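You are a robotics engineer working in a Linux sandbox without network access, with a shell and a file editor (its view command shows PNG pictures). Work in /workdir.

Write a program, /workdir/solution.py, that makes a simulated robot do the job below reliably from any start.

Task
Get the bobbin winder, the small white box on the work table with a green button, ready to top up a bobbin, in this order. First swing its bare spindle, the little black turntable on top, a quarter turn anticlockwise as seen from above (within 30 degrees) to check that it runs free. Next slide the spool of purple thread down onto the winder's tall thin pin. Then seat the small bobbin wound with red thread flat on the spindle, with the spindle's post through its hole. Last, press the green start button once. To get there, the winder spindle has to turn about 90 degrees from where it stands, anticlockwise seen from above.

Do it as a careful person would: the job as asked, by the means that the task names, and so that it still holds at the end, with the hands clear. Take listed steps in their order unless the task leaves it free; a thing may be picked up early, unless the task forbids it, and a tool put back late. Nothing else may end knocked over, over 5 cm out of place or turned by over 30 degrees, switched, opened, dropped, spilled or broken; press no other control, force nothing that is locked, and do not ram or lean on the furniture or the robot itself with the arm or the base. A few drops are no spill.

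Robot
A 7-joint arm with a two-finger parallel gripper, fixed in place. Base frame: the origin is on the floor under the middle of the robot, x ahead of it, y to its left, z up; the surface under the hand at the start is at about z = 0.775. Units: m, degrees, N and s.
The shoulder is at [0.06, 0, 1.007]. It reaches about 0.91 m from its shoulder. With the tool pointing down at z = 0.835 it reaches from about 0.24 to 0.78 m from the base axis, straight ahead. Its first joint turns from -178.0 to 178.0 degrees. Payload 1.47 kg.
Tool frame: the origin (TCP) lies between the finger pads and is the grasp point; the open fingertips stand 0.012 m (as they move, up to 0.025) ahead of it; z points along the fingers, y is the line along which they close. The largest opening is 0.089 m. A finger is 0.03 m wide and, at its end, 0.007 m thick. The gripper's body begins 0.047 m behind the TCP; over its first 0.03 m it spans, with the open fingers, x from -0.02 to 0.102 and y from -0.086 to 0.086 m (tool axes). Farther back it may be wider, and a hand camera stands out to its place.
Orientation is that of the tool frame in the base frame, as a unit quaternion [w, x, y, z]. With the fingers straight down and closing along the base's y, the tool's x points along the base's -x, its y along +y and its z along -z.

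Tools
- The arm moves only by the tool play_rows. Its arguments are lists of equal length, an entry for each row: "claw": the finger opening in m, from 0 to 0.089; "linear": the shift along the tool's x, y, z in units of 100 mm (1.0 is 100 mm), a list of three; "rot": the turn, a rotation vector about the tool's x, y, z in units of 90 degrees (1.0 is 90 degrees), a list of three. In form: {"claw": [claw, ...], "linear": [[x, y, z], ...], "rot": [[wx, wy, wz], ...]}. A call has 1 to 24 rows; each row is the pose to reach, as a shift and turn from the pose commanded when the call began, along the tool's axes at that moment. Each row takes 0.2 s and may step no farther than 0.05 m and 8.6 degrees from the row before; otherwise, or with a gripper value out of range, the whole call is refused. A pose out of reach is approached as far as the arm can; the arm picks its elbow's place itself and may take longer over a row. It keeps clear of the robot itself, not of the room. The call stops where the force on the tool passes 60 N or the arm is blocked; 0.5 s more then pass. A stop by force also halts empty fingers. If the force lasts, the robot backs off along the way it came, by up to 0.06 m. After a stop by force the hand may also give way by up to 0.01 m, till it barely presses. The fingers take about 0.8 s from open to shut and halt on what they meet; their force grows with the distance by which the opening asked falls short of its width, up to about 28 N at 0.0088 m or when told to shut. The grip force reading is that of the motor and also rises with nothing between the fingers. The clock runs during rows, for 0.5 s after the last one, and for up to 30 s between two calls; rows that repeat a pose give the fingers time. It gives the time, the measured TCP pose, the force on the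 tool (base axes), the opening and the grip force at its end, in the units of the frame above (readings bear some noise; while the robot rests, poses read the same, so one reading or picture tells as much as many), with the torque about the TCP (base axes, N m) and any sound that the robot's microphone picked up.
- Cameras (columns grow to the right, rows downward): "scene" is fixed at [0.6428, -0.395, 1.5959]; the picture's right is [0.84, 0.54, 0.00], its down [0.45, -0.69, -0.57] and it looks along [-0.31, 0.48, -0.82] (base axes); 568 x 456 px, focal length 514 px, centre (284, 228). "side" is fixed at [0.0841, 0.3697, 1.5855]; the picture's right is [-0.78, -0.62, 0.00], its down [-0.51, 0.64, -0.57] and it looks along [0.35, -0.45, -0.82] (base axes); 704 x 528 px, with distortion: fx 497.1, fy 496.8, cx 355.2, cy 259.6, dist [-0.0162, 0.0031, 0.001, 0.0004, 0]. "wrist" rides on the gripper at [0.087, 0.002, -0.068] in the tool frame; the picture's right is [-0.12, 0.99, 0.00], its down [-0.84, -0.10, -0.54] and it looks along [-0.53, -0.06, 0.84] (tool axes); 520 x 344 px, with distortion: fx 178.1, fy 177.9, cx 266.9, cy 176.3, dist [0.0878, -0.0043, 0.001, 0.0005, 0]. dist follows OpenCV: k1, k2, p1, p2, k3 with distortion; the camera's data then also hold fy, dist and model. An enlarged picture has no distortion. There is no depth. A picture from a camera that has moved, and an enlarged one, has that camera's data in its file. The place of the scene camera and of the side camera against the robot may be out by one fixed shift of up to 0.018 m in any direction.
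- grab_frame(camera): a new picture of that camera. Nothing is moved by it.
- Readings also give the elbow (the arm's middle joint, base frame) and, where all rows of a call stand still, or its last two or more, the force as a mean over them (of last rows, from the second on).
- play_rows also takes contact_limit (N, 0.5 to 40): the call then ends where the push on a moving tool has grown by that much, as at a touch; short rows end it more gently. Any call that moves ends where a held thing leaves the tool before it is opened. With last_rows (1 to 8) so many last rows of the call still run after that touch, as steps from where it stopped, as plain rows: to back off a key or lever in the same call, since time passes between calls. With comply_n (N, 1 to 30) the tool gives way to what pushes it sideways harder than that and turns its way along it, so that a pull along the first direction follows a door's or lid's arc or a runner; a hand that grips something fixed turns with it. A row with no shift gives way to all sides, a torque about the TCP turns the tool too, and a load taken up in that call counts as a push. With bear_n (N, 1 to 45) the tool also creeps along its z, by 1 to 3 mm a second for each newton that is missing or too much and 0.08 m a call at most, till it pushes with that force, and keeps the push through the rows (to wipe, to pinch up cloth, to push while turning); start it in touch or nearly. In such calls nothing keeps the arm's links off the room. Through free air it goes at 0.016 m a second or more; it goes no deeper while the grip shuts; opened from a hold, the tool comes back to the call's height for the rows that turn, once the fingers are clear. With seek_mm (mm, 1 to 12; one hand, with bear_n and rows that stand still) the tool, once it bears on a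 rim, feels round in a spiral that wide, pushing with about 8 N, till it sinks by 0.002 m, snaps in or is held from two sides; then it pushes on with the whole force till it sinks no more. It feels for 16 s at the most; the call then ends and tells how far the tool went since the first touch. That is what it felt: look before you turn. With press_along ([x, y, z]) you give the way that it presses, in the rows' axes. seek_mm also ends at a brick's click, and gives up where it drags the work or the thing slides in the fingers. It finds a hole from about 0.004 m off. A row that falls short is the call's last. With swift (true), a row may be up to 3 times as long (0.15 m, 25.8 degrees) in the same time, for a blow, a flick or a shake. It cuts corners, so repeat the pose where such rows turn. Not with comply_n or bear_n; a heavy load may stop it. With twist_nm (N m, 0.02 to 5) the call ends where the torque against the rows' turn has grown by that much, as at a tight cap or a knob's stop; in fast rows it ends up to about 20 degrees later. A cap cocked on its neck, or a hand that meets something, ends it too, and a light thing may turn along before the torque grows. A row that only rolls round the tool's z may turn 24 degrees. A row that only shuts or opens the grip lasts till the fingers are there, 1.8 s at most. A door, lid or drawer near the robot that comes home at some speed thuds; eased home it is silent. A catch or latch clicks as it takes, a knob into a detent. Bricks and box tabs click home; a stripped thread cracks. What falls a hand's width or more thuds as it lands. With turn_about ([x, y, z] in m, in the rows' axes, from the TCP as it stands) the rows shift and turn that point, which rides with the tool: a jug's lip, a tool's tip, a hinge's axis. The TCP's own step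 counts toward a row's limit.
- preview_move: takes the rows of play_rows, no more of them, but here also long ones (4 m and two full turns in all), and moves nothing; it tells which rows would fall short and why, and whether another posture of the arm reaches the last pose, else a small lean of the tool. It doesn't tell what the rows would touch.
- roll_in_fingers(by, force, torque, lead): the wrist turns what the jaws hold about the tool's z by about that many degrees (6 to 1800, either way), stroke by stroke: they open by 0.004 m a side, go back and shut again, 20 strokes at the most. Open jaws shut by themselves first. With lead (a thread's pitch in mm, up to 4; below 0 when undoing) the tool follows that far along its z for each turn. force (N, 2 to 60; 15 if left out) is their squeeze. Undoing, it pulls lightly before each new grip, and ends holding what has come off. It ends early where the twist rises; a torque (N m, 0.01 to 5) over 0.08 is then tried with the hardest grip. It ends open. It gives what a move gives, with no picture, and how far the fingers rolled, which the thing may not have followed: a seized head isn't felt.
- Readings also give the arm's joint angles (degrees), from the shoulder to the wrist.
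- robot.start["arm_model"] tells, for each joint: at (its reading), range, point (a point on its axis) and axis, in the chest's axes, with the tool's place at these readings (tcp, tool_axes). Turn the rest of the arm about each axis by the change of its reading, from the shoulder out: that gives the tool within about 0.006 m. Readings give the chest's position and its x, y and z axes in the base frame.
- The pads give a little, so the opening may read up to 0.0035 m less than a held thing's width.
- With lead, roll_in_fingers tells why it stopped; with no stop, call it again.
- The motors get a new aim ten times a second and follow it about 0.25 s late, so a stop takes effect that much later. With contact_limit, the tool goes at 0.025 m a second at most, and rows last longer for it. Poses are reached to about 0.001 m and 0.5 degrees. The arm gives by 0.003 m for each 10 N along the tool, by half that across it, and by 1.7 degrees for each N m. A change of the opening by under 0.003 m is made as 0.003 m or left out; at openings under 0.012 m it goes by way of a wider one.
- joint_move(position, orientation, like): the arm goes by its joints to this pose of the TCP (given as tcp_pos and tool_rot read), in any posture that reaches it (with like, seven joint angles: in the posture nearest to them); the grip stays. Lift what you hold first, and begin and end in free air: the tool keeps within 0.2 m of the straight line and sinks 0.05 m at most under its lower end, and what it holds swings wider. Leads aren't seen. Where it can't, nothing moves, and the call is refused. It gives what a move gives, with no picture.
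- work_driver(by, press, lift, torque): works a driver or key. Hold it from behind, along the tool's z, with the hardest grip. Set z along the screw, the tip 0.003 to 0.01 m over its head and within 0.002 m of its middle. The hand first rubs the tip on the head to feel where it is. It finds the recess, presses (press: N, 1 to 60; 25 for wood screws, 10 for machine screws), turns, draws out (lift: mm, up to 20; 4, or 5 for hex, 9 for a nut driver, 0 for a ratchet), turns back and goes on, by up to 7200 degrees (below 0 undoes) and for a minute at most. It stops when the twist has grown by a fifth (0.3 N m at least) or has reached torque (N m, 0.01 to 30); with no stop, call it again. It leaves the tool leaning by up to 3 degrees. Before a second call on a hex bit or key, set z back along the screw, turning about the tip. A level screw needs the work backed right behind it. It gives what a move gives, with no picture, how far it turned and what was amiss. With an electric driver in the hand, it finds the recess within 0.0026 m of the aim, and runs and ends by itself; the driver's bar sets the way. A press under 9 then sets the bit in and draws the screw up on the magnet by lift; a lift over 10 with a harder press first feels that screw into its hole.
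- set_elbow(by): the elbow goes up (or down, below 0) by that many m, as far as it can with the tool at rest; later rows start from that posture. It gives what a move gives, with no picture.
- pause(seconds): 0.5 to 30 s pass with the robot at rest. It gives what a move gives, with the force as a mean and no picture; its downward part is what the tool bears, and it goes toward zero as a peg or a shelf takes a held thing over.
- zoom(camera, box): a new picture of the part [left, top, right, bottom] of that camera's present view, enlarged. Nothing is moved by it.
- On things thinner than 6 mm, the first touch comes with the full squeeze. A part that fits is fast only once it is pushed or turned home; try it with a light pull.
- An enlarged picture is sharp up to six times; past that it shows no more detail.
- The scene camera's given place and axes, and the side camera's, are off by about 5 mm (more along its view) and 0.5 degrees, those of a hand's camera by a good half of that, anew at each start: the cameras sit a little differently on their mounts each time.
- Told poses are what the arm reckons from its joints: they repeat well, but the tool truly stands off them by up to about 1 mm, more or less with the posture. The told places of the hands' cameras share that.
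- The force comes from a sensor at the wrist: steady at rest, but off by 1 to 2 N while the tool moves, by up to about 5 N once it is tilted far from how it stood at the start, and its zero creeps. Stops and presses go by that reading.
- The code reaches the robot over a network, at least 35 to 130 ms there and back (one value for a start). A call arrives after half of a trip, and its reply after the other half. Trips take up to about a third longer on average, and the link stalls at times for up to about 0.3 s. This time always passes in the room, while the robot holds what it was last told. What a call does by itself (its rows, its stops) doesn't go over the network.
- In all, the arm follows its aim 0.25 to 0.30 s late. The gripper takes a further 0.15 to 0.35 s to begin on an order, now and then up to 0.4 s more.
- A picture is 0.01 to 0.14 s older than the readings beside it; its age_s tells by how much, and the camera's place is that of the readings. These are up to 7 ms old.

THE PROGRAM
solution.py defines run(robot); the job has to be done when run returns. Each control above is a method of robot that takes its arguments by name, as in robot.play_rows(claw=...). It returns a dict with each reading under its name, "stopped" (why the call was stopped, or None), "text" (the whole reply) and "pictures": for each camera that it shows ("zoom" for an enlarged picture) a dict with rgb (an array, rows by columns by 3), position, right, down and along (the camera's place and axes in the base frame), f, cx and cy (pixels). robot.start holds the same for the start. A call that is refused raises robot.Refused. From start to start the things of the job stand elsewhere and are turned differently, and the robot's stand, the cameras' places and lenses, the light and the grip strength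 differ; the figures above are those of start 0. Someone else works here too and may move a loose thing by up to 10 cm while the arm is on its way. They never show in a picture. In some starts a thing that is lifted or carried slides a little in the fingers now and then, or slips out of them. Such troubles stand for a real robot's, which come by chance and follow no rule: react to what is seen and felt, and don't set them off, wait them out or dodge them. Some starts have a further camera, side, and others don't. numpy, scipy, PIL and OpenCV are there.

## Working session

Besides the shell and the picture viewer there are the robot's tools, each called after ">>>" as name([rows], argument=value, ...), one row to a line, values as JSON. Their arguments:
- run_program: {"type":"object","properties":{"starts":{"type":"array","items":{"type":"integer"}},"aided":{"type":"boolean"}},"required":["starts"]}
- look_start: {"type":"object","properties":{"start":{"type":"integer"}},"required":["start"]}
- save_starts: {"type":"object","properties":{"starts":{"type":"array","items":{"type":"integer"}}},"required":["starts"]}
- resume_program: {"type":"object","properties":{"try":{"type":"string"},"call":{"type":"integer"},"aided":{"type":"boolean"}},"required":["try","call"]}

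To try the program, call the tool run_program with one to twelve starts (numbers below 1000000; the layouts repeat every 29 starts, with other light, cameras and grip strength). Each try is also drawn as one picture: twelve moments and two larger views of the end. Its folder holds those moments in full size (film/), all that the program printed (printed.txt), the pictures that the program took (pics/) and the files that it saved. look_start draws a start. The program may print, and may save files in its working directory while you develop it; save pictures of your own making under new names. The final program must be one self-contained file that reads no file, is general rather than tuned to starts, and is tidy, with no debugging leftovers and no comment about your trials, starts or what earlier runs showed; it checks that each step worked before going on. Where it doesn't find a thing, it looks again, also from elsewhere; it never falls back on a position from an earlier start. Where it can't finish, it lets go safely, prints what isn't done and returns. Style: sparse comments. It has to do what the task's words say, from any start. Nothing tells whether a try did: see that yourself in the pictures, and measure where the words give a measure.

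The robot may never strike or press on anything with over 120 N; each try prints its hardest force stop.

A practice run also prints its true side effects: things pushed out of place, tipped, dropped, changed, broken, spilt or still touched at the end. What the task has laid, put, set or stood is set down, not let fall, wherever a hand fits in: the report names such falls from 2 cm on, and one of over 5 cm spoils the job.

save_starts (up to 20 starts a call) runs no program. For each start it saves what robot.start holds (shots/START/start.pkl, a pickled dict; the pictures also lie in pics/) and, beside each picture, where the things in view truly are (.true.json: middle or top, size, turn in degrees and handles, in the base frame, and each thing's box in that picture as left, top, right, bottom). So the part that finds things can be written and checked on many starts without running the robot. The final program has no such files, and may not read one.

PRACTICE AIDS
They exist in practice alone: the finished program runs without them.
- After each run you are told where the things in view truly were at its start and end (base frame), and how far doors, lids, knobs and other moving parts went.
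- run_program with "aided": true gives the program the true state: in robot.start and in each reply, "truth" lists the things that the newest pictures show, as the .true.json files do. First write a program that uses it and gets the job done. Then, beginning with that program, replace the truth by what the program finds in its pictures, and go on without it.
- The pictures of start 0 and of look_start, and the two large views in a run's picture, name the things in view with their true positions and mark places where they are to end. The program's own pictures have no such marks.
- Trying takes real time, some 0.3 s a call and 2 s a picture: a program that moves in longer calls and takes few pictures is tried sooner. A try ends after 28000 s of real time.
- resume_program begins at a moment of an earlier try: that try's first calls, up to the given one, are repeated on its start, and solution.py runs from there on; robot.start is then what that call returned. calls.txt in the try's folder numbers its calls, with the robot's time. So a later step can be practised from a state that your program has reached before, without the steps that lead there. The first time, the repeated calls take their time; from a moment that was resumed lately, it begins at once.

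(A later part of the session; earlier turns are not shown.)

```bash
cd /workdir && cat src/a_vision.py
```

```text
"""Ready the bobbin winder: turn its spindle, put on the spool, seat the bobbin, press start."""
import heapq
import itertools
from collections import namedtuple
from contextlib import suppress
from functools import cached_property

import cv2
import numpy as np
from scipy.ndimage import distance_transform_edt
from scipy.optimize import least_squares
from scipy.spatial import cKDTree
from scipy.spatial.transform import Rotation

UP = np.array([0.0, 0.0, 1.0])
norm = np.linalg.norm

# A part has coloured drums and plain flanges (radius, from, to) on one axis, and rings (radius, at) in its end faces.
Part = namedtuple("Part", "name colour least_match radius half drums flanges rings", defaults=((), ()))
SPOOL = Part("purple spool", "purple", 0.34, 0.0152, 0.027, ((0.014, -0.0218, 0.0222), (0.0125, -0.0238, 0.0238)),
             ((0.0145, 0.0238, 0.027), (0.01556, -0.027, -0.0238)), ((0.004, 0.027),))
BOBBIN = Part("red bobbin", "red", 0.5, 0.0102, 0.0059, ((0.00927, -0.00467, 0.00467),),
              ((0.01015, 0.00467, 0.0059), (0.01015, -0.0059, -0.00467)),
              ((0.00305, 0.0059), (0.00683, 0.0059), (0.00764, 0.0059), (0.00933, 0.00467)))
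DISC = Part("spindle", "dark", 0.68, 0.012, 0.0, ((0.01187, -0.002, 0.0),))
BUTTON = Part("start button", "green", 0.55, 0.009, 0.0, ((0.00865, -0.005, 0.0),))

# Heights on the winder count from the top of the spindle's disc.
FOOT, DECK, BUTTON_TOP, POST_TOP, PIN_TOP = -0.0473, -0.0023, 0.003, 0.011, 0.0432
BUTTON_PLACE, PIN_PLACE = -0.027 - 0.045j, -0.095j
PIN_RADIUS = 0.0025
ROUGH_TABLE_HEIGHT = 0.775


class Failed(Exception):
    """A step cannot be done."""


class Hopeless(Failed):
    """Trying again would not help."""


def unit(v):
    return v / np.maximum(norm(v, axis=-1, keepdims=True), 1e-12)


def wrap(degrees):
    return (degrees + 180.0) % 360.0 - 180.0


def bearing(v):
    return np.degrees(np.arctan2(v[1], v[0]))


def towards(degrees):
    return np.array([np.cos(np.radians(degrees)), np.sin(np.radians(degrees)), 0.0])


def apart(a, b):
    """Distance as seen from above."""
    return norm((a - b)[..., :2], axis=-1)


def frame_about(axis):
    x = unit(np.cross(np.eye(3)[np.argmin(np.abs(axis))], axis))
    return np.stack([x, np.cross(axis, x), axis], axis=1)


# ---------------------------------------------------------------- seeing

class Fix(namedtuple("Fix", "part centre axis view match")):
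    """Where one view shows a part."""

    @property
    def tilt(self):
        return np.degrees(np.arccos(min(1.0, abs(self.axis[2]))))

    @property
    def floor(self):
        cos, sin, _ = towards(self.tilt)
        return self.centre[2] - self.part.half * cos - self.part.radius * sin

    def at_height(self, z):
        return self.view.meet(self.view.project(self.centre), z * UP)


class View:
    """A picture without distortion, with the pose of its camera."""

    def __init__(self, picture, cast=0.0):
        self.rgb = np.ascontiguousarray(picture["rgb"])
        self.cast = cast
        self.pos = np.array(picture["position"], float)
        self.rot = np.stack([picture["right"], picture["down"], picture["along"]], axis=1).astype(float)
        self.f = picture["f"]
        self.lens = np.array([[self.f, 0, picture["cx"] - 0.5],
                              [0, picture.get("fy", self.f), picture["cy"] - 0.5], [0, 0, 1]])
        self.size = self.rgb.shape[1::-1]
        self.dist = np.array(picture.get("dist", np.zeros(5)), float)
        if self.dist.any():
            maps = cv2.initUndistortRectifyMap(self.lens, self.dist, None, self.lens, self.size, cv2.CV_32FC1)
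            self.rgb = cv2.remap(np.maximum(self.rgb, 1), *maps, cv2.INTER_LINEAR)
        self.smooth = cv2.GaussianBlur(self.rgb.astype(np.float32), (0, 0), 0.9)

    def remount(self, tool, mount):
        """Shift and turn the camera by mount, given in the tool's axes."""
        self.pos = self.pos + tool @ mount[:3]
        self.rot = Rotation.from_rotvec(tool @ mount[3:]).as_matrix() @ self.rot

    def project(self, points):
        seen = (points - self.pos) @ self.rot @ self.lens.T
        return seen[..., :2] / seen[..., 2:]

    def rays(self, pixels):
        flat = (pixels - self.lens[:2, 2]) / np.diag(self.lens)[:2]
        return np.concatenate([flat, np.ones_like(flat[..., :1])], axis=-1) @ self.rot.T

    def meet(self, pixels, point, normal=UP):
        """Where the pixels' rays meet the plane through point."""
        rays = self.rays(pixels)
        return self.pos + rays * np.expand_dims((point - self.pos) @ normal / (rays @ normal), -1)

    def scale(self, point):
        """Pixels for each metre at that point."""
        return self.f / ((point - self.pos) @ self.rot[:, 2])

    def sample(self, pixels):
        pixels = pixels.astype(np.float32)
        return cv2.remap(self.smooth, pixels[..., 0], pixels[..., 1], cv2.INTER_LINEAR,
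                         borderMode=cv2.BORDER_REPLICATE)

    @cached_property
    def edge_maps(self):
        """For twelve directions and each pixel: the place and strength of the nearest edge that faces that way."""
        levels = np.sqrt(self.smooth + 5)
        slope = np.sqrt(((cv2.Sobel(levels, -1, 1, 0) + 1j * cv2.Sobel(levels, -1, 0, 1)) ** 2).sum(axis=2))
        peak, across = np.abs(slope), unit(np.stack([slope.real, slope.imag], axis=-1))
        grid = np.stack(np.meshgrid(*map(np.arange, self.size)), axis=-1)
        before, after = (cv2.remap(peak, np.float32(grid + side * across), None, cv2.INTER_LINEAR) for side in (-1, 1))
        offset = (after - before) / np.maximum(4 * peak - 2 * before - 2 * after, 1e-6)
        strength = np.minimum(peak / (6 * np.median(peak) + 0.8), 1.0)
        edges = np.float32(np.dstack([grid + across * offset[..., None], strength]))
        crest = (peak > before) & (peak >= after) & (strength > 0.35)
        masks = [crest & (np.abs(across @ towards(angle)[:2]) > 0.93) for angle in range(0, 180, 15)]
        return np.array([(edges * mask[..., None])[tuple(distance_transform_edt(~mask, None, False, True))]
                         for mask in masks])

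    def nearest_edges(self, pixels, across):
        """The way from each pixel to the nearest edge that faces across, and that edge's strength."""
        column, row = np.moveaxis(np.clip(np.round(pixels), 0, np.array(self.size) - 1).astype(int), -1, 0)
        found = self.edge_maps[np.round(bearing(across.T) / 15).astype(int) % 12, row, column]
        return found[..., :2] - pixels, found[..., 2]

    def tint(self, colour, rgb=None):
        """How strongly pixels show the colour; over 1 they count as having it."""
        r, g, b = np.moveaxis(np.log((self.smooth if rgb is None else rgb) + 10.0) - self.cast, -1, 0)
        if colour == "purple":
            return np.minimum.reduce([(r - g) / 0.09, (b - g) / 0.22, (b - r + 0.3) / 0.2])
        if colour == "red":
            return np.minimum((r - g) / 0.38, (r - b) / 0.3)
        if colour == "green":
            return np.minimum((g - r) / 0.18, (g - b) / 0.07)
        return (np.log(np.median(self.smooth[::4, ::4]) + 10.0) - g - np.abs(g - r)) / 0.7


def colour_cast(picture):
    logs = np.log(picture["rgb"][::3, ::3].reshape(-1, 3) + 10.0)
    light = logs.mean(axis=1, keepdims=True)
    return np.median((logs - light)[light[:, 0] > np.median(light)], axis=0)


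def blobs(mask):
    """The pixels of each connected patch."""
    count, labels, stats, _ = cv2.connectedComponentsWithStats(mask.astype(np.uint8))
    for label in range(1, count):
        left, top, width, height, area = stats[label]
        if area > 2:
            yield np.argwhere(labels[top:top + height, left:left + width] == label)[:, ::-1] + [left, top]


def first_drum(part, eye, rays):
    """Which drum or flange each ray meets first (or their count), and how far on; in the part's own axes."""
    a = (rays[:, :2] ** 2).sum(axis=1) + 1e-15
    b = rays[:, :2] @ eye[:2]
    entries = []
    for radius, low, high in part.drums + part.flanges:
        square = b * b - a * (eye[:2] @ eye[:2] - radius ** 2)
        root = np.sqrt(np.abs(square))
        ends = (np.array([[low], [high]]) - eye[2]) / (rays[:, 2] + 1e-15)
        enter, leave = np.maximum((-b - root) / a, ends.min(axis=0)), np.minimum((root - b) / a, ends.max(axis=0))
        entries.append(np.where((square > 0) & (enter < leave), enter, np.inf))
    entries.append(np.full(len(rays), 1e9))
    return np.argmin(entries, axis=0), np.min(entries, axis=0)


def circle(radius, z, count=64):
    """Points and tangents."""
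    ring = np.array([towards(angle) for angle in np.linspace(0, 360, count, endpoint=False)])
    return ring * radius + UP * z, np.cross(UP, ring)


def outline(part, eye):
    """Points, normals and weights of the edges in view, and which of them bound the colour; in the part's axes."""
    lines = []
    for radius, low, high in part.drums + part.flanges:
        heights = np.arange(low + 0.0007, high - 0.0005, 0.0015)[:, None]
        graze = np.degrees(np.arccos(radius / max(radius, norm(eye[:2]))))
        lines += [circle(radius, z) for z in (low, high)]
        lines += [(towards(bearing(eye) + side) * radius + UP * heights, UP + 0 * heights) for side in (-graze, graze)]
    solid = sum(len(line[0]) for line in lines)
    if abs(eye[2]) - part.half > 0.25 * norm(eye[:2]):
        lines += [circle(radius, np.copysign(z, eye[2]), 48) for radius, z in part.rings]
    points, tangents = map(np.concatenate, zip(*lines))
    normals = unit(np.cross(tangents, points - eye))
    one, other = (first_drum(part, eye, points + normals * step - eye)[0] for step in (1e-4, -1e-4))
    ring = np.arange(len(points)) >= solid
    coloured_sides = np.where(ring, 0, (one < len(part.drums)).astype(int) + (other < len(part.drums)))
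    normals[one < len(part.drums)] *= -1
    seen = ring | ((first_drum(part, eye, points - eye)[1] > 1 - 1e-4 / norm(eye)) & (coloured_sides < 2))
    return points[seen], normals[seen], np.where((one == other) & ~ring, 0.3, 1.0)[seen], coloured_sides[seen] == 1


def align(fix, spread):
    """Let many poses round the fix slide onto the picture's edges and take the best; size gives the range."""
    part, centre, axis, view, _ = fix
    frame, scale = frame_about(axis), view.scale(centre)
    points, normals, weights, border = outline(part, (view.pos - centre) @ frame)
    if border.sum() < 10 or not 100 < scale < 40000:
        return None
    points, normals = points @ frame.T, normals @ frame.T
    shifts = (frame_about(unit(centre - view.pos)) * [0.15 * part.radius, 0.15 * part.radius, 0.1 * view.f / scale]).T
    turns = frame.T[:2] * (0.12 if part.half else 0.0)
    pixels = view.project(centre + points)
    *modes, across = ((view.project(centre + points + 1e-4 * motion) - pixels) / 1e-4
                      for motion in (*shifts, *np.cross(turns[:, None], points), normals))
    modes, across = np.array(modes), unit(across)
    slopes = (modes * across).sum(axis=2)
    poses = np.random.default_rng(0).normal(0, spread, (1 + int(200 * spread), 5))
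    poses[0] = 0
    grain = max(0.00022 * scale, 0.7)
    for width in grain * np.geomspace(2 + 3 * spread, 1.5, 7):
        moved = pixels + np.tensordot(poses, modes, 1)
        gaps, strength = view.nearest_edges(moved, across)
        misses = (gaps * across).sum(axis=2)
        squares = 0.8 * misses ** 2 + 0.2 * (gaps ** 2).sum(axis=2)
        weighted = slopes * (weights * strength / (1 + squares / width ** 2) ** 2)[:, None]
        poses += np.linalg.solve(weighted @ slopes.T + np.eye(5), weighted @ misses[..., None])[..., 0]
    inside, outside = (np.clip(view.tint(part.colour, view.sample((moved + side * across)[:, border])), 0, 1)
                       for side in (-2.5 * grain, 2.5 * grain))
    match = strength * np.exp(-0.5 * squares / grain ** 2) @ weights / weights.sum()
    match = 0.75 * match + 0.25 * (inside - outside).mean(axis=1)
    best = poses[match.argmax()]
    return Fix(part, centre + best[:3] @ shifts, unit(axis + np.cross(best[3:] @ turns, axis)), view, match.max())


def fit_patch(view, part, pixels, middle, axes, normal):
    """The pose in which the part's colour covers these pixels, or None. Of the axes, the first is the likeliest."""
    either_end = axes is None and part.half
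    axes = axes or [UP] + [towards(angle) for angle in range(0, 180, 15) if either_end]
    extent = 2.2 * np.hypot(part.radius, part.half) * view.scale(middle)
    steps = np.linspace(-extent, extent, 96)
    grid = np.stack(np.meshgrid(steps, steps), axis=-1).reshape(-1, 2) + pixels.mean(axis=0)
    seen, rays = cKDTree(pixels).query(grid, distance_upper_bound=0.75)[0] < 1, view.rays(grid)

    def draw(fix):
        frame = frame_about(fix.axis)
        return first_drum(part, (view.pos - fix.centre) @ frame, rays @ frame)[0] < len(part.drums)

    def overlap(fix):
        drawn = draw(fix)
        return (drawn & seen).sum() / (1 + drawn.sum() + 2 * (seen & ~drawn).sum())

    def centred(axis):
        fix = Fix(part, middle, axis, view, 0.0)
        for _ in range(3):
            drawn = draw(fix)
            if drawn.any():
                fix = fix._replace(centre=fix.centre + middle - view.meet(grid[drawn].mean(axis=0), middle, normal))
        return fix

    fixes = [centred(axes[0])] + sorted(map(centred, axes[1:]), key=overlap)[-3:]
    for spread in (1.2, 1.0, 0.6, 0.5, 0.2, 0.0):
        fixes += [fix._replace(axis=-fix.axis) for fix in fixes if either_end and spread in (1.0, 0.5)]
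        fixes = sorted(filter(None, (align(fix, spread) for fix in fixes)),
                       key=lambda fix: -fix.match - 0.025 * fix.axis @ axes[0])[:3]
    return next((fix for fix in fixes if fix.match > part.least_match and overlap(fix) > 0.25), None)


def locate(view, part, near, within, axes=None, normal=UP, depth=0.06):
    """Find the part within that distance of near, and about as far away as the plane through near."""
    tint, reach = view.tint(part.colour), within + part.radius + part.half
    for level in (1.0, 0.6):
        patches = [(view.meet(pixels.mean(axis=0), near, normal), pixels) for pixels in blobs(tint > level)]
        patches = [(middle, pixels) for middle, pixels in patches
                   if norm(middle - near) < reach and 0.012 < patch_size(view, part, pixels, middle) < 2.6]
        for middle, pixels in sorted(patches, key=lambda patch: (norm(patch[0] - near) + 0.02) / len(patch[1]))[:5]:
            fix = fit_patch(view, part, pixels, middle, axes, normal)
            if fix and abs((fix.centre - near) @ normal) < depth + 0.03 * norm(middle - view.pos):
                return fix
    return None


def patch_size(view, part, pixels, place):
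    return len(pixels) / view.scale(place) ** 2 / (4 * part.radius * (part.half or part.radius))


def likely_places(view, part, height):
    """Lone patches of the part's colour and size in a wide view, the likeliest first."""
    tint = view.tint(part.colour, view.rgb)
    mask = view.tint(part.colour) > 0.6
    places = []
    for pixels in blobs(mask):
        place = view.meet(pixels.mean(axis=0), height * UP)
        if view.scale(place) < 0 or not 0.2 < norm(place[:2]) < 0.95:
            continue
        size = patch_size(view, part, pixels, place)
        left, top = np.maximum(pixels.mean(axis=0) - 0.03 * view.scale(place), 0).astype(int)
        side = int(0.06 * view.scale(place)) + 1
        alone = len(pixels) / max(len(pixels), mask[top:top + side, left:left + side].sum())
        strength = min(1.5, np.percentile(tint[pixels[:, 1], pixels[:, 0]], 80))
        if 0.08 < size < 2.6:
            places.append((alone * strength * min(1.0, size / 0.5, 1.3 / size), place))
    return [place for score, place in sorted(places, key=lambda item: -item[0]) if score > 0.1]


def locate_pin(views, foot):
    """Where, round foot, the views show both flanks of an upright pin; None if they don't."""
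    steps = np.arange(-0.005, 0.0051, 0.0002)
    places = foot + np.stack(np.meshgrid(steps, steps, [0.0]), axis=-1).reshape(-1, 3)
    heights = np.linspace(0.004, PIN_TOP - DECK - 0.003, 40)[:, None] * UP
    flanks = []
    for view, side in itertools.product(views, (-1, 1)):
        out = side * unit(np.cross(UP, foot - view.pos))
        inner, outer = (view.sample(view.project(places[:, None] + heights + out * (PIN_RADIUS + step)))
                        for step in (-0.0004, 0.0003))
        flanks.append(np.minimum(np.abs(np.log((inner + 10) / (outer + 10))).mean(axis=2), 0.15).mean(axis=1))
    contrast = np.exp(np.log(np.array(flanks) + 1e-4).mean(axis=0))
    if contrast.max() < 2.5 * np.median(contrast):
        return None
    return places[contrast > 0.9 * contrast.max()].mean(axis=0)


def solve_mount(fixes, tools):
    """From views of one point, how the hand camera sits off its told pose, and the point."""
    def misses(x):
        out = [x[3:6] / 0.003, x[6:9] / 0.005, x[9:] / 0.02]
        for fix, tool in zip(fixes, tools):
            sight = Rotation.from_rotvec(tool @ x[6:9]).apply(fix.centre - fix.view.pos) * (1 + x[9])
            miss = fix.view.pos + tool @ x[3:6] + sight - x[:3]
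            out.append(miss @ frame_about(unit(sight)) / [0.0002, 0.0002, 0.025 * sight @ sight])
        return np.concatenate(out)

    start = least_squares(misses, np.concatenate([fixes[0].centre, np.zeros(7)])).x
    solved = least_squares(misses, start, loss="soft_l1", f_scale=1.5).x
    return solved[3:9], solved[:3]


def sweep_heights(ref, others, table, lowest):
    """Plane-sweep stereo: the points in space that make the edges of the view ref."""
    def warp(image, view, z):
        plane = np.eye(3) + np.outer(ref.pos - view.pos, UP) / (z - ref.pos[2])
        return cv2.warpPerspective(image, view.lens @ view.rot.T @ plane @ ref.rot @ np.linalg.inv(ref.lens),
                                   ref.size, flags=cv2.INTER_LINEAR | cv2.WARP_INVERSE_MAP)

    def levels(view, gain=0.0):
        inside = cv2.erode(view.rgb.max(axis=2), np.ones((7, 7), np.uint8)) > 0
        logs = np.clip(80 * np.log(view.smooth / 20 + 1) + 25 + gain, 1, 255)
        return (logs * (inside | ~view.dist.any())[..., None]).astype(np.uint8)

    base, images = levels(ref), []
    for view in others:
        laid = warp(levels(view), view, table)
        shared = (laid[..., 0] > 20) & (base[..., 0] > 20)
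        images.append(levels(view, np.median(base[shared] - laid[shared].astype(float), axis=0) if shared.any() else 0))
    baseline = np.median([norm(view.pos - ref.pos) for view in others])
    heights = ref.pos[2] - 1 / np.arange(1 / (ref.pos[2] - lowest), 1 / 0.19, 0.8 / (ref.f * baseline))
    slope = cv2.morphologyEx(base, cv2.MORPH_GRADIENT, np.ones((3, 3), np.uint8)).max(axis=2)
    edge = (slope > 6) & (cv2.erode(base[..., 0], np.ones((5, 5), np.uint8), borderValue=0) > 0)
    costs = []
    for z in heights:
        each = [cv2.blur(np.minimum(cv2.transform(cv2.absdiff(warp(image, view, z), base), np.ones((1, 3))), 60) * 4,
                         (5, 5))[edge] for image, view in zip(images, others)]
        costs.append(np.sum(each, axis=0, dtype=np.int16) - np.max(each, axis=0))
    costs = np.array(costs)
    best, least = costs.argmin(axis=0), costs.min(axis=0)
    rival = np.where(np.abs(np.arange(len(heights))[:, None] - best) > 5, costs, 999).min(axis=0)
    sure = (rival > 1.2 * least + 18) & (least < 260) & (best > 0) & (best < len(heights) - 1)
    below, above = (costs[np.clip(best + k, 0, len(costs) - 1), np.arange(len(best))] - least for k in (-1, 1))
    planes = np.full(edge.shape, -99, np.int16)
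    planes[edge] = np.where(sure, np.round(8 * best + 4 * (below - above) / (below + above + 1e-6)), -99)
    cv2.filterSpeckles(planes, -99, 8, 10)
    rays = ref.rays(np.argwhere(planes >= 0)[:, ::-1].astype(float))
    z = np.interp(planes[planes >= 0] / 8, np.arange(len(heights)), heights)
    return ref.pos + rays * ((z - ref.pos[2]) / rays[:, 2])[:, None]


def stereo_points(views, table, lowest):
    """The points on which at least two of the views' sweeps agree."""
    clouds = [sweep_heights(ref, [view for view in views if view is not ref], table, lowest) for ref in views]
    pixel = (views[0].pos[2] - table) / views[0].f * np.array([1.5, 1.5, 4.0])
    trees = [cKDTree(cloud / pixel) for cloud in clouds]
    points = np.concatenate(clouds)
    votes = sum(np.isfinite(tree.query(points / pixel, distance_upper_bound=1.0)[0]).astype(int) for tree in trees)
    return points[votes >= 3]


class Eyes:
    """The robot's cameras."""

    def __init__(self, robot, arm):
        self.robot, self.arm = robot, arm
        self.first = {name: View(picture, colour_cast(picture)) for name, picture in robot.start["pictures"].items()}
        self.names = sorted(self.first, key=lambda name: name == "wrist")
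        self.first_tool = arm.pos, arm.rot
        self.lens_place = (self.first["wrist"].pos - arm.pos) @ arm.rot
        self.mount = np.zeros(6)

    def view(self, camera, picture):
        view = View(picture, self.first[camera].cast)
        if camera == "wrist":
            view.remount(self.arm.rot, self.mount)
        return view

    def whole(self, camera="wrist"):
        return self.view(camera, self.robot.grab_frame(camera=camera)["pictures"][camera])

    def close_up(self, point, radius, camera="wrist"):
        """An enlarged view of that much round the point, or None if it is out of the picture."""
        first = self.first[camera]
        if camera == "wrist":
            point = self.first_tool[0] + self.first_tool[1] @ ((point - self.arm.pos) @ self.arm.rot)
        seen = (point - first.pos) @ first.rot
        if seen[2] < 0.45 * norm(seen):
            return None
        middle = cv2.projectPoints(seen[None], np.zeros(3), np.zeros(3), first.lens, first.dist)[0].ravel()
        if (middle < 0).any() or (middle > first.size).any():
            return None
        half = np.array(first.size) * np.clip(radius * first.f / seen[2] / first.size[1], 1 / 12, 0.45)
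        middle = np.clip(middle, half, first.size - half)
        box = [int(round(edge)) for edge in (*(middle - half), *(middle + half))]
        return self.view(camera, self.robot.zoom(camera=camera, box=box)["pictures"]["zoom"])

    def look_for(self, part, near, within, camera="wrist", **options):
        view = self.close_up(near, within + 1.6 * np.hypot(part.radius, part.half), camera)
        return view and locate(view, part, near, within, **options)

    def look_again(self, part, centre, axes):
        """Find a part that should be just there, about along one of the axes."""
        sight = self.arm.pos + self.arm.rot @ self.lens_place - centre
        return self.look_for(part, centre, 0.008, axes=axes, normal=unit(sight), depth=0.02)
```

```bash
cd /workdir && cat src/z_trace.py; cat x_bear.py; cat x_noside.py; cat tv.sh; cat t17.py; ls runs | tail -30
```

```text
# ---- development tracing (not part of the final program)
import pickle, time, traceback, sys
np.set_printoptions(suppress=True, linewidth=220, precision=1)
_T = {'depth': 0, 'job': None, 'truth': {}, 'n': 0, 'calls': 0, 'log': [], 'draw': {}, 'lines': [], 'cases': [], 'views': {}}


def _fmt(v):
    if isinstance(v, Fix):
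        name = {'purple': 'thread spool', 'red': 'wound bobbin', 'dark': 'winder bobbin seat'}.get(v.part.colour)
        t = _T['truth'].get(name)
        err = f" err{(v.centre - t.get('centre', t.get('top'))) * 1000}" if t else ''
        return f"Fix({v.part.colour} {v.centre * 1000} tilt {v.tilt * np.sign(v.axis[2]):.1f} m{v.match:.2f} #{getattr(v.view, 'n', '')}{err})"
    if isinstance(v, Part): return v.colour
    if isinstance(v, Pose): return f"Pose({v.pos * 1000} h{v.heading:.0f} l{v.lean:.1f})"
    if isinstance(v, Held): return f"Held({np.round(v.centre * 1000, 2).tolist()} {v.lean:.1f})"
    if isinstance(v, Option): return f"Opt({v.cost:.2f} {_fmt(v.poses[0])} w{v.opening * 1000:.0f})"
    if isinstance(v, View): return f"#{getattr(v, 'n', '')}"
    if isinstance(v, np.ndarray): return str(v * 1000) if v.size < 8 else f"arr{v.shape}"
    if isinstance(v, float): return f"{v:.4g}"
    if isinstance(v, complex): return f"{v:.4f}"
    if isinstance(v, (list, tuple)): return '[' + ', '.join(map(_fmt, v)) + ']' if len(v) < 5 else f"list{len(v)}"
    if isinstance(v, (Room, Job, Arm, Eyes, dict)): return ''
    return str(v)


def _say(*a):
    _T['lines'].append(f"{_T['calls']:4d} " + ' ' * _T['depth'] + ' '.join(map(str, a)))


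_print = print


def print(*a):
    _print(*a); _T['lines'].append(' '.join(map(str, a)))


def _trace(owner, name, enter=False, extra=None):
    old = owner[name] if isinstance(owner, dict) else getattr(owner, name, None)
    if old is None: return

    def new(*a, **k):
        args = ' '.join(filter(None, map(_fmt, a))); t = time.process_time()
        if enter: _say('>', name, args)
        _T['depth'] += 1
        try:
            r = old(*a, **k)
        finally:
            _T['depth'] -= 1
        t = time.process_time() - t
        if not enter or r is not None or extra:
            _say('<' if enter else '-', name, '' if enter else args, '=', _fmt(r), extra(r, *a) if extra else '', f"({t:.0f}s)" if t > 2 else '')
        return r
    owner.__setitem__(name, new) if isinstance(owner, dict) else setattr(owner, name, new)


def _drawn(r, view, *a):
    if r and hasattr(view, 'n'):
        im = _T['draw'][view.n]; fr = frame_about(r.axis); P = outline(r.part, (view.pos - r.centre) @ fr)[0]
        for u in view.project(P @ fr.T + r.centre)[::2]: cv2.circle(im, (int(u[0] * 16), int(u[1] * 16)), 8, (0, 255, 255), -1, cv2.LINE_AA, 4)
    return ''


for _n in 'find_winder survey stand_over calibrate measure_pin turn_spindle inspect find pick_up slide_on line_up press_on put_on press_start recover look_at_seat push_down set_aside set_down'.split():
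    _trace(Job, _n, True)
_trace(Job, 'go_to_best', extra=lambda r, s, o, room: f"clear {min(room.clearance(p, r.opening, s.arm.held) for p in r.poses):.2f} j{np.round(s.arm.reply['joint angles']).astype(int)} t{s.arm.reply['time']}")
_trace(Job, 'see_winder', extra=lambda r, s, *a: r and f"{np.round(s.winder.hub * 1000, 2).tolist()} {abs(s.winder.turn):.4f} {np.angle(s.winder.turn, deg=True):.2f} pin {s.pin_place:.4f}")
_trace(Job, 'look_at_held', extra=lambda r, s: _fmt(s.arm.held))
_trace(Arm, 'in_hand_', extra=lambda r, s, f: f"y {((f.centre - s.pos) @ s.rot)[1] * 1000:.2f}")
_trace(Arm, 'settle', extra=lambda r, s, p, o, *a: np.round((p - s.pos - s.rot @ o) * 1000, 2).tolist())
_old_locate = locate


def locate(view, part, near, within, axes=None, **k):
    r = _old_locate(view, part, near, within, axes, **k); _, n, cam, pic, cast, mount, pos, rot = _T['views'][view.n]
    t = _T['truth'].get({'purple': 'thread spool', 'red': 'wound bobbin', 'dark': 'winder bobbin seat'}.get(part.colour))
    _T['cases'].append(dict(n=n, colour=part.colour, near=near, within=within, kw=dict(k, axes=axes), old=r and r.centre, held='depth' in k, cam=cam, pic=pic, cast=cast,
                            mount=mount, pos=pos, rot=rot, truth=t and np.array(t.get('centre', t.get('top')))))
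    return r


_trace(globals(), 'locate', extra=_drawn)
_trace(globals(), 'locate_pin'); _trace(globals(), 'solve_mount')
_old_route, _old_view, _old_shift, _old_survey = Room.route, Eyes.view, Arm.shift, Job.survey


def _route(s, *a):
    t = time.process_time(); r = _old_route(s, *a)
    if not r or len(r) > 1: _say('- route', _fmt(a[0]), _fmt(r), f"{time.process_time() - t:.1f}s")
    return r


def _view(s, camera, picture):
    v = _old_view(s, camera, picture); _T['n'] += 1; v.n = _T['n']; _T['draw'][v.n] = v.rgb[:, :, ::-1].copy()
    _T['log'].append(('view', v.n, camera, dict(picture, rgb=cv2.imencode('.png', picture['rgb'])[1]), v.cast, s.mount, s.arm.pos, s.arm.rot))
    _T['views'][v.n] = _T['log'][-1]
    return v


def _shift(s, *a):
    _old_shift(s, *a)
    if sys._getframe(1).f_code.co_name in ('push_down', 'grip', 'relax'):
        _say('.', f"{a[0][2] * 1000:.1f}", s.pos * 1000, np.array(s.reply.get('mean force', s.reply['wrist_force'])), s.width, s.reply.get('heard', ''))


def _survey(s, point):
    r = _old_survey(s, point); _T['log'].append(('cloud', _T['calls'], point, s.table, s.points.astype(np.float32))); return r


Room.route, Eyes.view, Arm.shift, Job.survey = _route, _view, _shift, _survey


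class _Robot:
    def __init__(s, r): s.r, s.start, s.Refused = r, r.start, r.Refused

    def __getattr__(s, name):
        def call(**k):
            _T['calls'] += 1; d = getattr(s.r, name)(**k); seen = {}
            for t in d.get('truth') or []:
                if t['name'] != 'thread spool' or abs(max(t.get('size', [0])) - .054) < .01: seen.setdefault(t['name'], t)
            _T['truth'].update(seen)
            now = (_T['truth'].get('winder spindle', {}).get('now', 0), _T['truth'].get('winder bobbin seat', {}).get('yaw'))
            if now != _T.get('now') and now[1] is not None: _T['now'] = now; _say('~ spindle', *now, 'bobbin', _T['truth'].get('wound bobbin', {}).get('yaw'), d.get('moment'))
            if d.get('stopped') or d.get('heard'): _say('!', name, d.get('stopped'), d.get('heard'), d.get('tcp_pos'), d.get('wrist_force'))
            if name == 'preview_move' and 'short' in d['text']: _say('!', d['text'][:150])
            if 'tcp_pos' in d: _T['log'].append(('arm', _T['calls'], {x: d[x] for x in d if x not in ('pictures', 'text', 'truth')}))
            return d
        return call


_old_run = run


def run(robot):
    try:
        _old_run(_Robot(robot))
    except Exception:
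        traceback.print_exc(file=sys.stdout)
    _T['log'].append(('start', robot.start))
    pickle.dump(_T['log'], open('log.pkl', 'wb'))
    pickle.dump({n: cv2.imencode('.jpg', im)[1] for n, im in _T['draw'].items()}, open('drawn.pkl', 'wb'))
    pickle.dump(_T['cases'], open('cases.pkl', 'wb'))
    print('END calls', _T['calls'], 'pictures', _T['n'])
    open('trace.txt', 'w').write('\n'.join(_T['lines']))

def _old_run(robot):
    job = Job(robot); arm = job.arm
    hub = np.array([0.554, 0.439, 0.786]); pin = np.array([0.62, 0.371, 0.784]); p = hub + 0.36 * (pin - hub); p[2] = 0.784
    arm.move(Pose.at(p + 0.25 * UP, 0)); arm.grip(0.008); arm.raise_elbow(); print('width', arm.width)
    home = Pose.at(p, 0, 0, (0, 0, TIP + 0.004))

    def show(tag):
        print(tag, (arm.pos - home.pos) * 1000, arm.force, Rotation.from_matrix(arm.rot @ home.rot.T).as_rotvec(degrees=True), arm.reply['time'], (arm.reply['stopped'] or '')[:50])

    def still(n, **k):
        arm.read(robot.play_rows(claw=[arm.claw] * n, linear=[[0, 0, 0]] * n, rot=[[0, 0, 0]] * n, **k))

    for extra in ({}, {'comply_n': 2}):
        arm.move(home.back(0.01)); arm.move(home, contact_limit=5); show('home')
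        for f in (5, 15, 25, 35, 45, 45, 20, 3):
            still(8, bear_n=f, **extra); show(f'bear {f} {extra}')
    arm.move(home.back(0.01)); arm.move(home, contact_limit=5); arm.shift(np.zeros(3)); rest = arm.force; total = np.zeros(3)
    for i in range(30):
        push = arm.force - rest; d = -0.0022 * UP + 0.0002 * push * [1, 1, 0]; total += d
        arm.shift(d)
        if i % 2: show(f'step {total * 1000}')
        if push[2] > 46 or arm.reply['stopped']: break
    show('last'); still(10); show('wait')
    arm.move(arm.pose.back(0.03))

# ---- development test: work without the side camera
_run1 = _old_run


def _old_run(robot):
    robot.start = dict(robot.start, pictures={k: v for k, v in robot.start['pictures'].items() if k != 'side'})
    _run1(robot)
# condensed trace: tv.sh RUN FROM TO
sed -n "${2:-1},${3:-\$}p" /workdir/runs/$1/trace.txt | cut -c1-200 | grep -v "in_hand\|green\| \. [-0-9]\|route\|< inspect\|< find\|> inspect\|> find\|survey\|stand_over\|go_to_best\|settle\|dark\|< look_at_seat\|< push_down" | sed 's/ \+/ /g; s/list[0-9]* //; s/Fix(\(purple\|red\) /(/'
import glob,re,sys,numpy as np
for f in sorted(glob.glob('runs/0[12]*/trace.txt')):
    run=f.split('/')[1]
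    if len(sys.argv)>1 and not any(run.startswith(a) for a in sys.argv[1:]): continue
    red=False; cur=None; k=0; held=''; err=''
    for l in open(f):
        if '> put_on' in l: red='red' in l
        if '> press_start' in l: red=False
        if '> slide_on' in l: k=0
        m=re.search(r'Held\((.*)\)',l); held=m.group(1) if m else held
        if red and '> push_down' in l: cur=[]; head=l.split()[-1]; k+=1
        elif cur is not None and '< push_down' in l:
            a=np.array(cur)
            if len(a)>1 and (k==1 or head=='30'):
                a[:,4:7]-=a[0,4:7]; t=np.argmax(a[:,6]>1.5)
                print(run[:3],run[9:],held,head,' '.join(f'{a[t,3]-r[3]:.1f}:{r[6]:.0f}/{np.hypot(r[4],r[5]):.0f}' for r in a[t:]))
            cur=None
        elif cur is not None and re.match(r' *\d+ +\. ',l):
            v=[float(x) for x in re.findall(r'-?\d+\.\d*',l.split(' . ',1)[1])[:7]]
            if v[0]<=0 and not (cur and cur[-1] is None) and v[0]!=-1.5: cur.append(v)
014_start4
015_start0
016_start0
016_start11
016_start29
016_start7
017_start0
017_start11
017_start14
017_start7
018_start0
019_start1
019_start3
019_start5
019_start6
020_start1
021_start30
021_start5
021_start8
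021_start9
022_start58
022_start60
022_start65
022_start68
022_start69
022_start70
022_start71
022_start72
023_start69
024_start69
```

```bash
cd /workdir && python3 t17.py | cut -c1-260; cat runs/023_start69/printed.txt | head -70
```

```text
012 3 [-5.53, 0.0, 24.53] -0.1 10 0.0:2/0 0.5:5/1 1.2:7/1 1.8:9/2 2.7:12/3 4.3:12/3 6.8:13/4 9.2:13/3 11.0:13/3 11.0:17/5
012 4 [-1.02, -0.0, 21.28] -0.0 10 0.0:2/1 0.8:4/1 1.4:6/1 2.5:8/1 4.0:9/1 6.3:9/1 8.7:9/2 10.7:9/1 10.9:13/5
012 5 [8.44, 0.0, 21.62] -0.1 10 0.0:2/0 2.3:2/0 4.6:2/1 7.0:2/0 9.3:2/0 9.3:6/2 9.4:9/4
012 6 [0.47, 0.0, 21.55] -0.2 10 0.0:3/0 0.8:4/1 3.7:4/1 5.1:4/1 8.1:4/2 9.3:4/1 9.3:8/5
012 7 [0.2, 0.0, 21.97] 0.5 10 0.0:3/1 0.7:6/3 1.2:8/4 2.1:11/6 2.8:13/7 6.9:12/6 8.8:11/6 10.9:11/6 11.0:14/7
012 8 [-0.41, 0.0, 20.6] 0.0 10 0.0:4/1 0.0:7/3
013 12 [4.69, 0.0, 17.77] -0.1 10 0.0:3/1 1.4:3/1 4.3:3/1 6.2:3/1 7.8:4/1 7.8:7/2
013 13 [8.63, 0.0, 21.08] -0.3 10 0.0:2/0 0.2:5/1 0.9:7/2 1.7:8/2 2.1:11/3 2.7:13/4 4.7:14/5 7.2:13/5 8.9:13/5 10.9:14/5 10.9:16/7
013 14 [-0.76, 0.0, 20.16] -2.0 10 0.0:3/1 1.1:5/1 1.6:7/2 2.3:9/3 3.4:11/3 6.4:10/4 8.3:10/3 10.5:10/3 10.5:13/4
013 4 [4.51, -0.0, 21.37] 0.2 10 0.0:3/1 0.6:5/1 1.9:7/2 2.7:9/3 5.4:9/3 7.8:9/4 9.3:9/4 10.7:11/5 10.7:14/5
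013 9 [0.28, -0.0, 21.82] 0.4 10 0.0:2/0 2.4:2/0 4.9:2/1 6.2:2/1 6.3:6/2 6.3:8/4
014 1 [-8.6, 0.0, 23.17] 12.2 18 0.0:2/0 1.1:4/1 2.2:6/2 3.4:7/2 6.5:7/2 8.6:7/2 10.9:7/2 11.0:10/4
014 10 [-0.45, 0.0, 23.77] -0.1 18 0.0:3/1 0.7:4/2 1.5:7/3 2.5:8/2 4.3:10/4 6.8:9/4 8.7:9/4 10.9:10/4 10.9:14/6
014 11 [-9.41, 0.0, 24.86] 0.1 18 0.0:2/1 0.9:4/1 1.4:5/1 2.6:7/2 3.8:8/3 6.1:8/3 8.5:8/3 10.6:8/3 11.1:11/4 11.1:13/6
014 2 [0.52, 0.0, 18.28] -0.2 18 0.0:2/1 1.2:4/2 2.0:5/3 4.7:6/3 6.6:6/4 8.7:6/4 10.1:7/5 10.1:10/7
014 4 [0.34, 0.0, 21.82] -0.2 18 0.0:2/0 0.8:5/1 1.7:6/2 2.8:8/3 5.6:8/3 7.4:8/3 9.6:9/4 10.9:9/3 10.9:14/7
016 0 [4.35, 0.0, 22.48] -12.1 18 0.0:3/0 1.4:5/2 2.5:6/2 4.5:7/2 7.1:7/3 9.4:7/3 10.4:8/3 10.4:13/6
016 29 [8.08, 0.0, 21.26] -0.1 18 0.0:2/0 2.7:2/0 5.1:2/0 6.9:2/0 8.0:4/1 8.1:8/3
017 0 [0.3, 0.0, 22.01] -0.1 18 0.0:4/1 0.8:5/2 2.3:6/3 4.5:6/2 7.0:7/2 8.8:7/3 9.6:10/5 9.6:12/7
017 11 [8.68, 0.0, 23.04] 0.0 18 0.0:3/1 0.7:5/2 1.4:7/4 2.6:9/5 5.2:9/5 7.8:9/5 9.5:9/5 10.8:10/6 10.9:13/8
017 14 [8.77, 0.0, 21.13] -0.4 18 0.0:4/1 0.4:5/0 1.2:7/2 2.1:9/3 2.6:11/3 4.9:11/4 7.4:10/4 9.5:10/3 10.6:11/4 10.6:14/6
017 7 [-0.71, 0.0, 19.79] 1.0 18 0.0:3/2 0.7:6/3 1.2:8/4 1.9:10/6 2.6:13/7 5.7:13/8 7.8:12/7 10.2:13/8 10.7:14/9 10.7:18/11
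019 3 [-4.93, -0.0, 23.24] 11.4 18 0.0:2/1 0.5:5/2 1.1:7/2 1.6:10/3 2.9:13/5 3.5:14/6 6.8:13/6 9.3:13/6 11.0:13/7 11.1:17/9
019 6 [0.0, 0.0, 21.05] -0.0 18 0.0:3/1 1.6:4/1 2.9:4/1 5.3:4/1 7.8:4/1 9.5:5/1 9.5:7/2
021 30 [0.02, 0.0, 22.34] 0.3 18 0.0:2/1 2.6:2/1 5.2:2/1 7.5:2/1 7.5:5/2 7.6:9/4
021 5 [4.52, 0.0, 24.05] -11.8 18 0.0:2/0 2.6:3/1 4.8:3/0 7.0:3/0 8.8:2/1 9.8:5/2 9.9:8/4
021 8 [-0.44, 0.0, 21.08] -0.2 18 0.0:2/1 0.0:4/2 0.0:9/5
021 9 [0.37, 0.0, 21.14] 0.4 18 0.0:2/0 2.6:2/0 4.2:2/0 6.5:2/0 8.8:3/0 8.8:6/2 8.8:9/4
022 58 [1.05, 0.0, 21.57] 0.3 18 0.0:2/1 1.4:4/1 2.9:6/1 4.7:6/2 7.0:6/2 8.8:6/2 10.6:7/2 10.6:10/4
022 60 [-0.53, 0.0, 21.33] 0.1 18 0.0:3/1 2.0:4/1 4.0:4/2 6.0:4/1 8.1:4/2 8.9:6/3 9.0:9/5
022 65 [-0.04, 0.0, 21.57] 0.0 18 0.0:3/0 0.0:6/2 0.0:9/4
022 69 [-9.98, 0.0, 20.94] -0.2 18 0.0:3/2 0.0:6/3 0.3:8/5 0.5:11/6 0.8:13/6 1.3:16/8 1.4:19/10
022 69 [-9.95, 0.0, 20.84] -0.1 30 0.0:2/2 1.8:3/3 1.9:6/3 2.0:9/3 2.0:11/4 2.0:14/5 2.3:16/6 2.1:18/5 2.2:20/4 2.5:22/5 2.7:24/4 3.1:26/4 4.6:27/4 5.1:29/4 5.3:32/4
022 69 [0.34, -0.0, 21.29] -0.4 18 0.0:4/2 0.0:8/4 0.4:10/5 0.4:11/7 0.7:14/8 0.8:17/9 1.1:19/11
022 69 [0.46, 0.0, 21.22] -0.6 30 0.0:2/1 2.8:2/1 2.8:6/2 2.8:9/4 3.0:11/5 3.3:13/5 3.3:16/6 3.6:18/7 4.1:21/9 4.9:24/10 5.8:24/10 7.1:25/11 8.0:27/10 9.2:29/11 12.6:27/11 12.7:30/12
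022 69 [4.84, -0.0, 18.38] -23.7 18 0.0:5/3 0.1:7/4 0.5:10/5 0.5:12/6 0.7:14/6 1.2:17/7 1.4:20/9
022 69 [4.68, -0.0, 18.19] -23.8 30 0.0:5/2 0.0:8/4 0.1:11/5 0.2:13/6 0.3:15/6 0.5:18/7 0.7:20/9 0.9:21/6 1.2:24/9 1.4:27/11 1.9:29/11 2.3:32/13 6.4:29/10 6.5:32/13
022 69 [-1.03, 0.0, 24.83] -3.3 18 0.0:5/2 0.0:7/4 0.2:9/4 0.5:12/6 0.8:14/6 1.2:16/8 2.7:17/6 3.7:18/5 4.8:19/6 5.1:21/6
022 69 [3.95, -0.0, 18.21] -22.0 18 0.0:5/2 0.1:8/4 0.3:10/4 0.6:12/4 0.8:14/4 1.4:17/6 1.8:19/7 1.9:21/8
022 69 [4.22, 0.0, 18.36] -22.2 30 0.0:4/2 0.0:8/3 0.0:10/5 0.0:13/6 0.3:16/7 0.6:18/8 0.7:20/9 0.7:21/6 0.9:24/7 1.2:27/9 1.5:29/11 1.8:32/12
022 70 [-8.74, 0.0, 21.3] 0.3 18 0.0:2/0 1.1:5/1 1.7:7/2 2.2:8/2 3.3:10/3 5.8:10/3 7.6:10/4 10.2:10/3 10.7:11/4 10.8:14/6
022 71 [9.4, 0.0, 24.53] -0.1 18 0.0:2/1 1.5:3/1 4.4:3/2 6.2:3/1 8.9:3/1 9.4:5/3 9.6:8/4
022 72 [-9.31, 0.0, 21.81] 12.1 18 0.0:6/2 0.1:9/4 0.3:12/5 0.6:14/7 1.0:17/9 1.4:20/10 1.7:22/12
022 72 [-9.4, 0.0, 21.82] 12.3 30 0.0:5/3 0.0:8/5 0.0:10/6 0.0:13/8 0.1:17/9 0.1:18/9 0.4:22/11 0.5:24/12 1.0:27/13 1.4:30/17 1.7:31/16
022 72 [0.66, 0.0, 20.95] 0.8 18 0.0:2/1 0.0:7/3 0.9:10/4 1.1:14/5 1.6:19/7 2.0:22/9 2.3:26/11
022 72 [0.9, 0.0, 20.87] 0.5 30 0.0:4/3 0.0:10/5 0.0:14/5 0.0:18/7 0.5:22/9 0.8:26/11 1.2:31/13 1.9:35/15 4.5:34/14 7.0:34/14 8.5:33/14 9.8:35/13 11.3:37/15 11.3:42/16
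width 0.0077
home [0.1 0.3 0.6] [ 0.2  0.4 -0.1] [0.5 0.4 0.1] 14.2 
bear 5 {} [ 0.1  0.3 -4.9] [-1.9 -0.9  3.7] [0.4 0.3 0.1] 16.4 
bear 15 {} [ 0.6 -0.  -5.1] [-5.5 -3.9 13.7] [ 0.4  0.4 -0. ] 18.6 
bear 25 {} [ 0.8 -0.3 -5. ] [-10.3  -7.1  23.6] [ 0.4  0.4 -0. ] 20.9 
bear 35 {} [ 5.9  4.1 -4.9] [-6.3 -4.5 32.2] [ 0.8 -0.3  0.1] 23.1 
bear 45 {} [ 6.   4.1 -5. ] [-7.9 -5.8 43.7] [ 0.9 -0.2  0.1] 25.4 
bear 45 {} [ 6.   4.1 -5. ] [-8.5 -6.3 45.1] [ 0.9 -0.2  0.1] 27.6 
bear 20 {} [ 5.7  4.2 -4.8] [ 1.7  1.3 23.4] [ 0.9 -0.5  0.1] 29.8 
bear 3 {} [ 1.5  0.9 -5. ] [2.8 2.  6.2] [0.5 0.2 0.1] 32.0 
home [ 0.  -0.7  0.5] [-0.1  0.  -0.2] [ 0.1  0.  -0.3] 34.5 
bear 5 {'comply_n': 2} [-0.2 -0.2 -4.9] [-0.9 -0.8  3.4] [ 0.  -0.1  0.1] 36.7 
bear 15 {'comply_n': 2} [-0.2 -0.1 -4.9] [-2.3 -1.9 12.9] [ 0.  -0.1  0.1] 39.0 
bear 25 {'comply_n': 2} [-0.1 -0.2 -5. ] [-2.4 -1.8 22.7] [0.1 0.  0.1] 41.2 
bear 35 {'comply_n': 2} [-0.2 -0.  -5. ] [-1.9 -1.1 33. ] [-0.1 -0.   0. ] 43.4 
bear 45 {'comply_n': 2} [ 0.5 -0.5 -4.8] [-1.9 -0.9 43.2] [0.1 0.1 0. ] 46.2 stopped in row 8: the arm was blocked (hand on som
bear 45 {'comply_n': 2} [ 1.7  0.3 -4.9] [-5.3 -4.1 30.1] [ 0.  -0.1  0. ] 48.4 
bear 20 {'comply_n': 2} [ 1.8  0.3 -4.9] [ 3.5  2.5 23.8] [ 0.1  0.1 -0. ] 50.6 
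bear 3 {'comply_n': 2} [-0.4 -1.  -4.9] [2.7 1.8 6.7] [-0.5  0.7 -0.5] 52.9 
step [ 0.  -0.  -4.4] [ 0.2 -0.7 -3.7] [ 0.   0.  -0.5] [-0.   0.1 -0. ] 59.0 
step [-0.1 -0.2 -8.8] [ 0.1 -0.7 -4.9] [-1.8 -1.5  4.5] [ 0.  0. -0.] 61.5 
step [ -0.8  -1.1 -13.2] [ 0.1 -0.8 -4.9] [-2.6 -1.9 10.4] [ 0.1 -0.1 -0. ] 63.9 
step [ -1.6  -1.9 -17.6] [ 0.1 -0.8 -4.9] [-2.6 -1.7 15. ] [ 0.1 -0.1 -0. ] 66.4 
step [ -2.8  -2.8 -22. ] [ 0.  -0.9 -4.9] [-3.2 -1.8 20.9] [ 0.3 -0.2  0. ] 68.8 
step [ -3.9  -3.6 -26.4] [ 0.  -1.  -4.9] [-2.8 -1.4 25.5] [ 0.5 -0.4  0. ] 71.3 
step [ -4.8  -4.2 -30.8] [-0.1 -1.  -4.9] [-3.9 -2.8 31.4] [ 0.6 -0.5  0. ] 73.7 
step [ -6.1  -5.2 -35.2] [-0.1 -1.1 -4.8] [-4.2 -2.7 36.1] [ 0.6 -0.6  0. ] 76.2 
step [ -7.7  -6.2 -39.6] [-0.2 -1.1 -4.8] [-3.3 -2.5 40. ] [ 0.8 -0.9  0. ] 78.7 
step [ -9.1  -7.2 -44. ] [ 0.4 -1.1 -4.6] [-4.  -2.8 45.9] [ 0.6 -0.5 -0.1] 81.6 stopped in row 3: the arm was blocked (hand on som
last [ 0.4 -1.1 -4.6] [-4.  -2.8 45.9] [ 0.6 -0.5 -0.1] 81.6 stopped in row 3: the arm was blocked (hand on som
wait [ 0.9 -0.9 -4.4] [ 0.2 -0.9  2.2] [ 0.9 -1.   0. ] 84.2 
END calls 48 pictures 0
```

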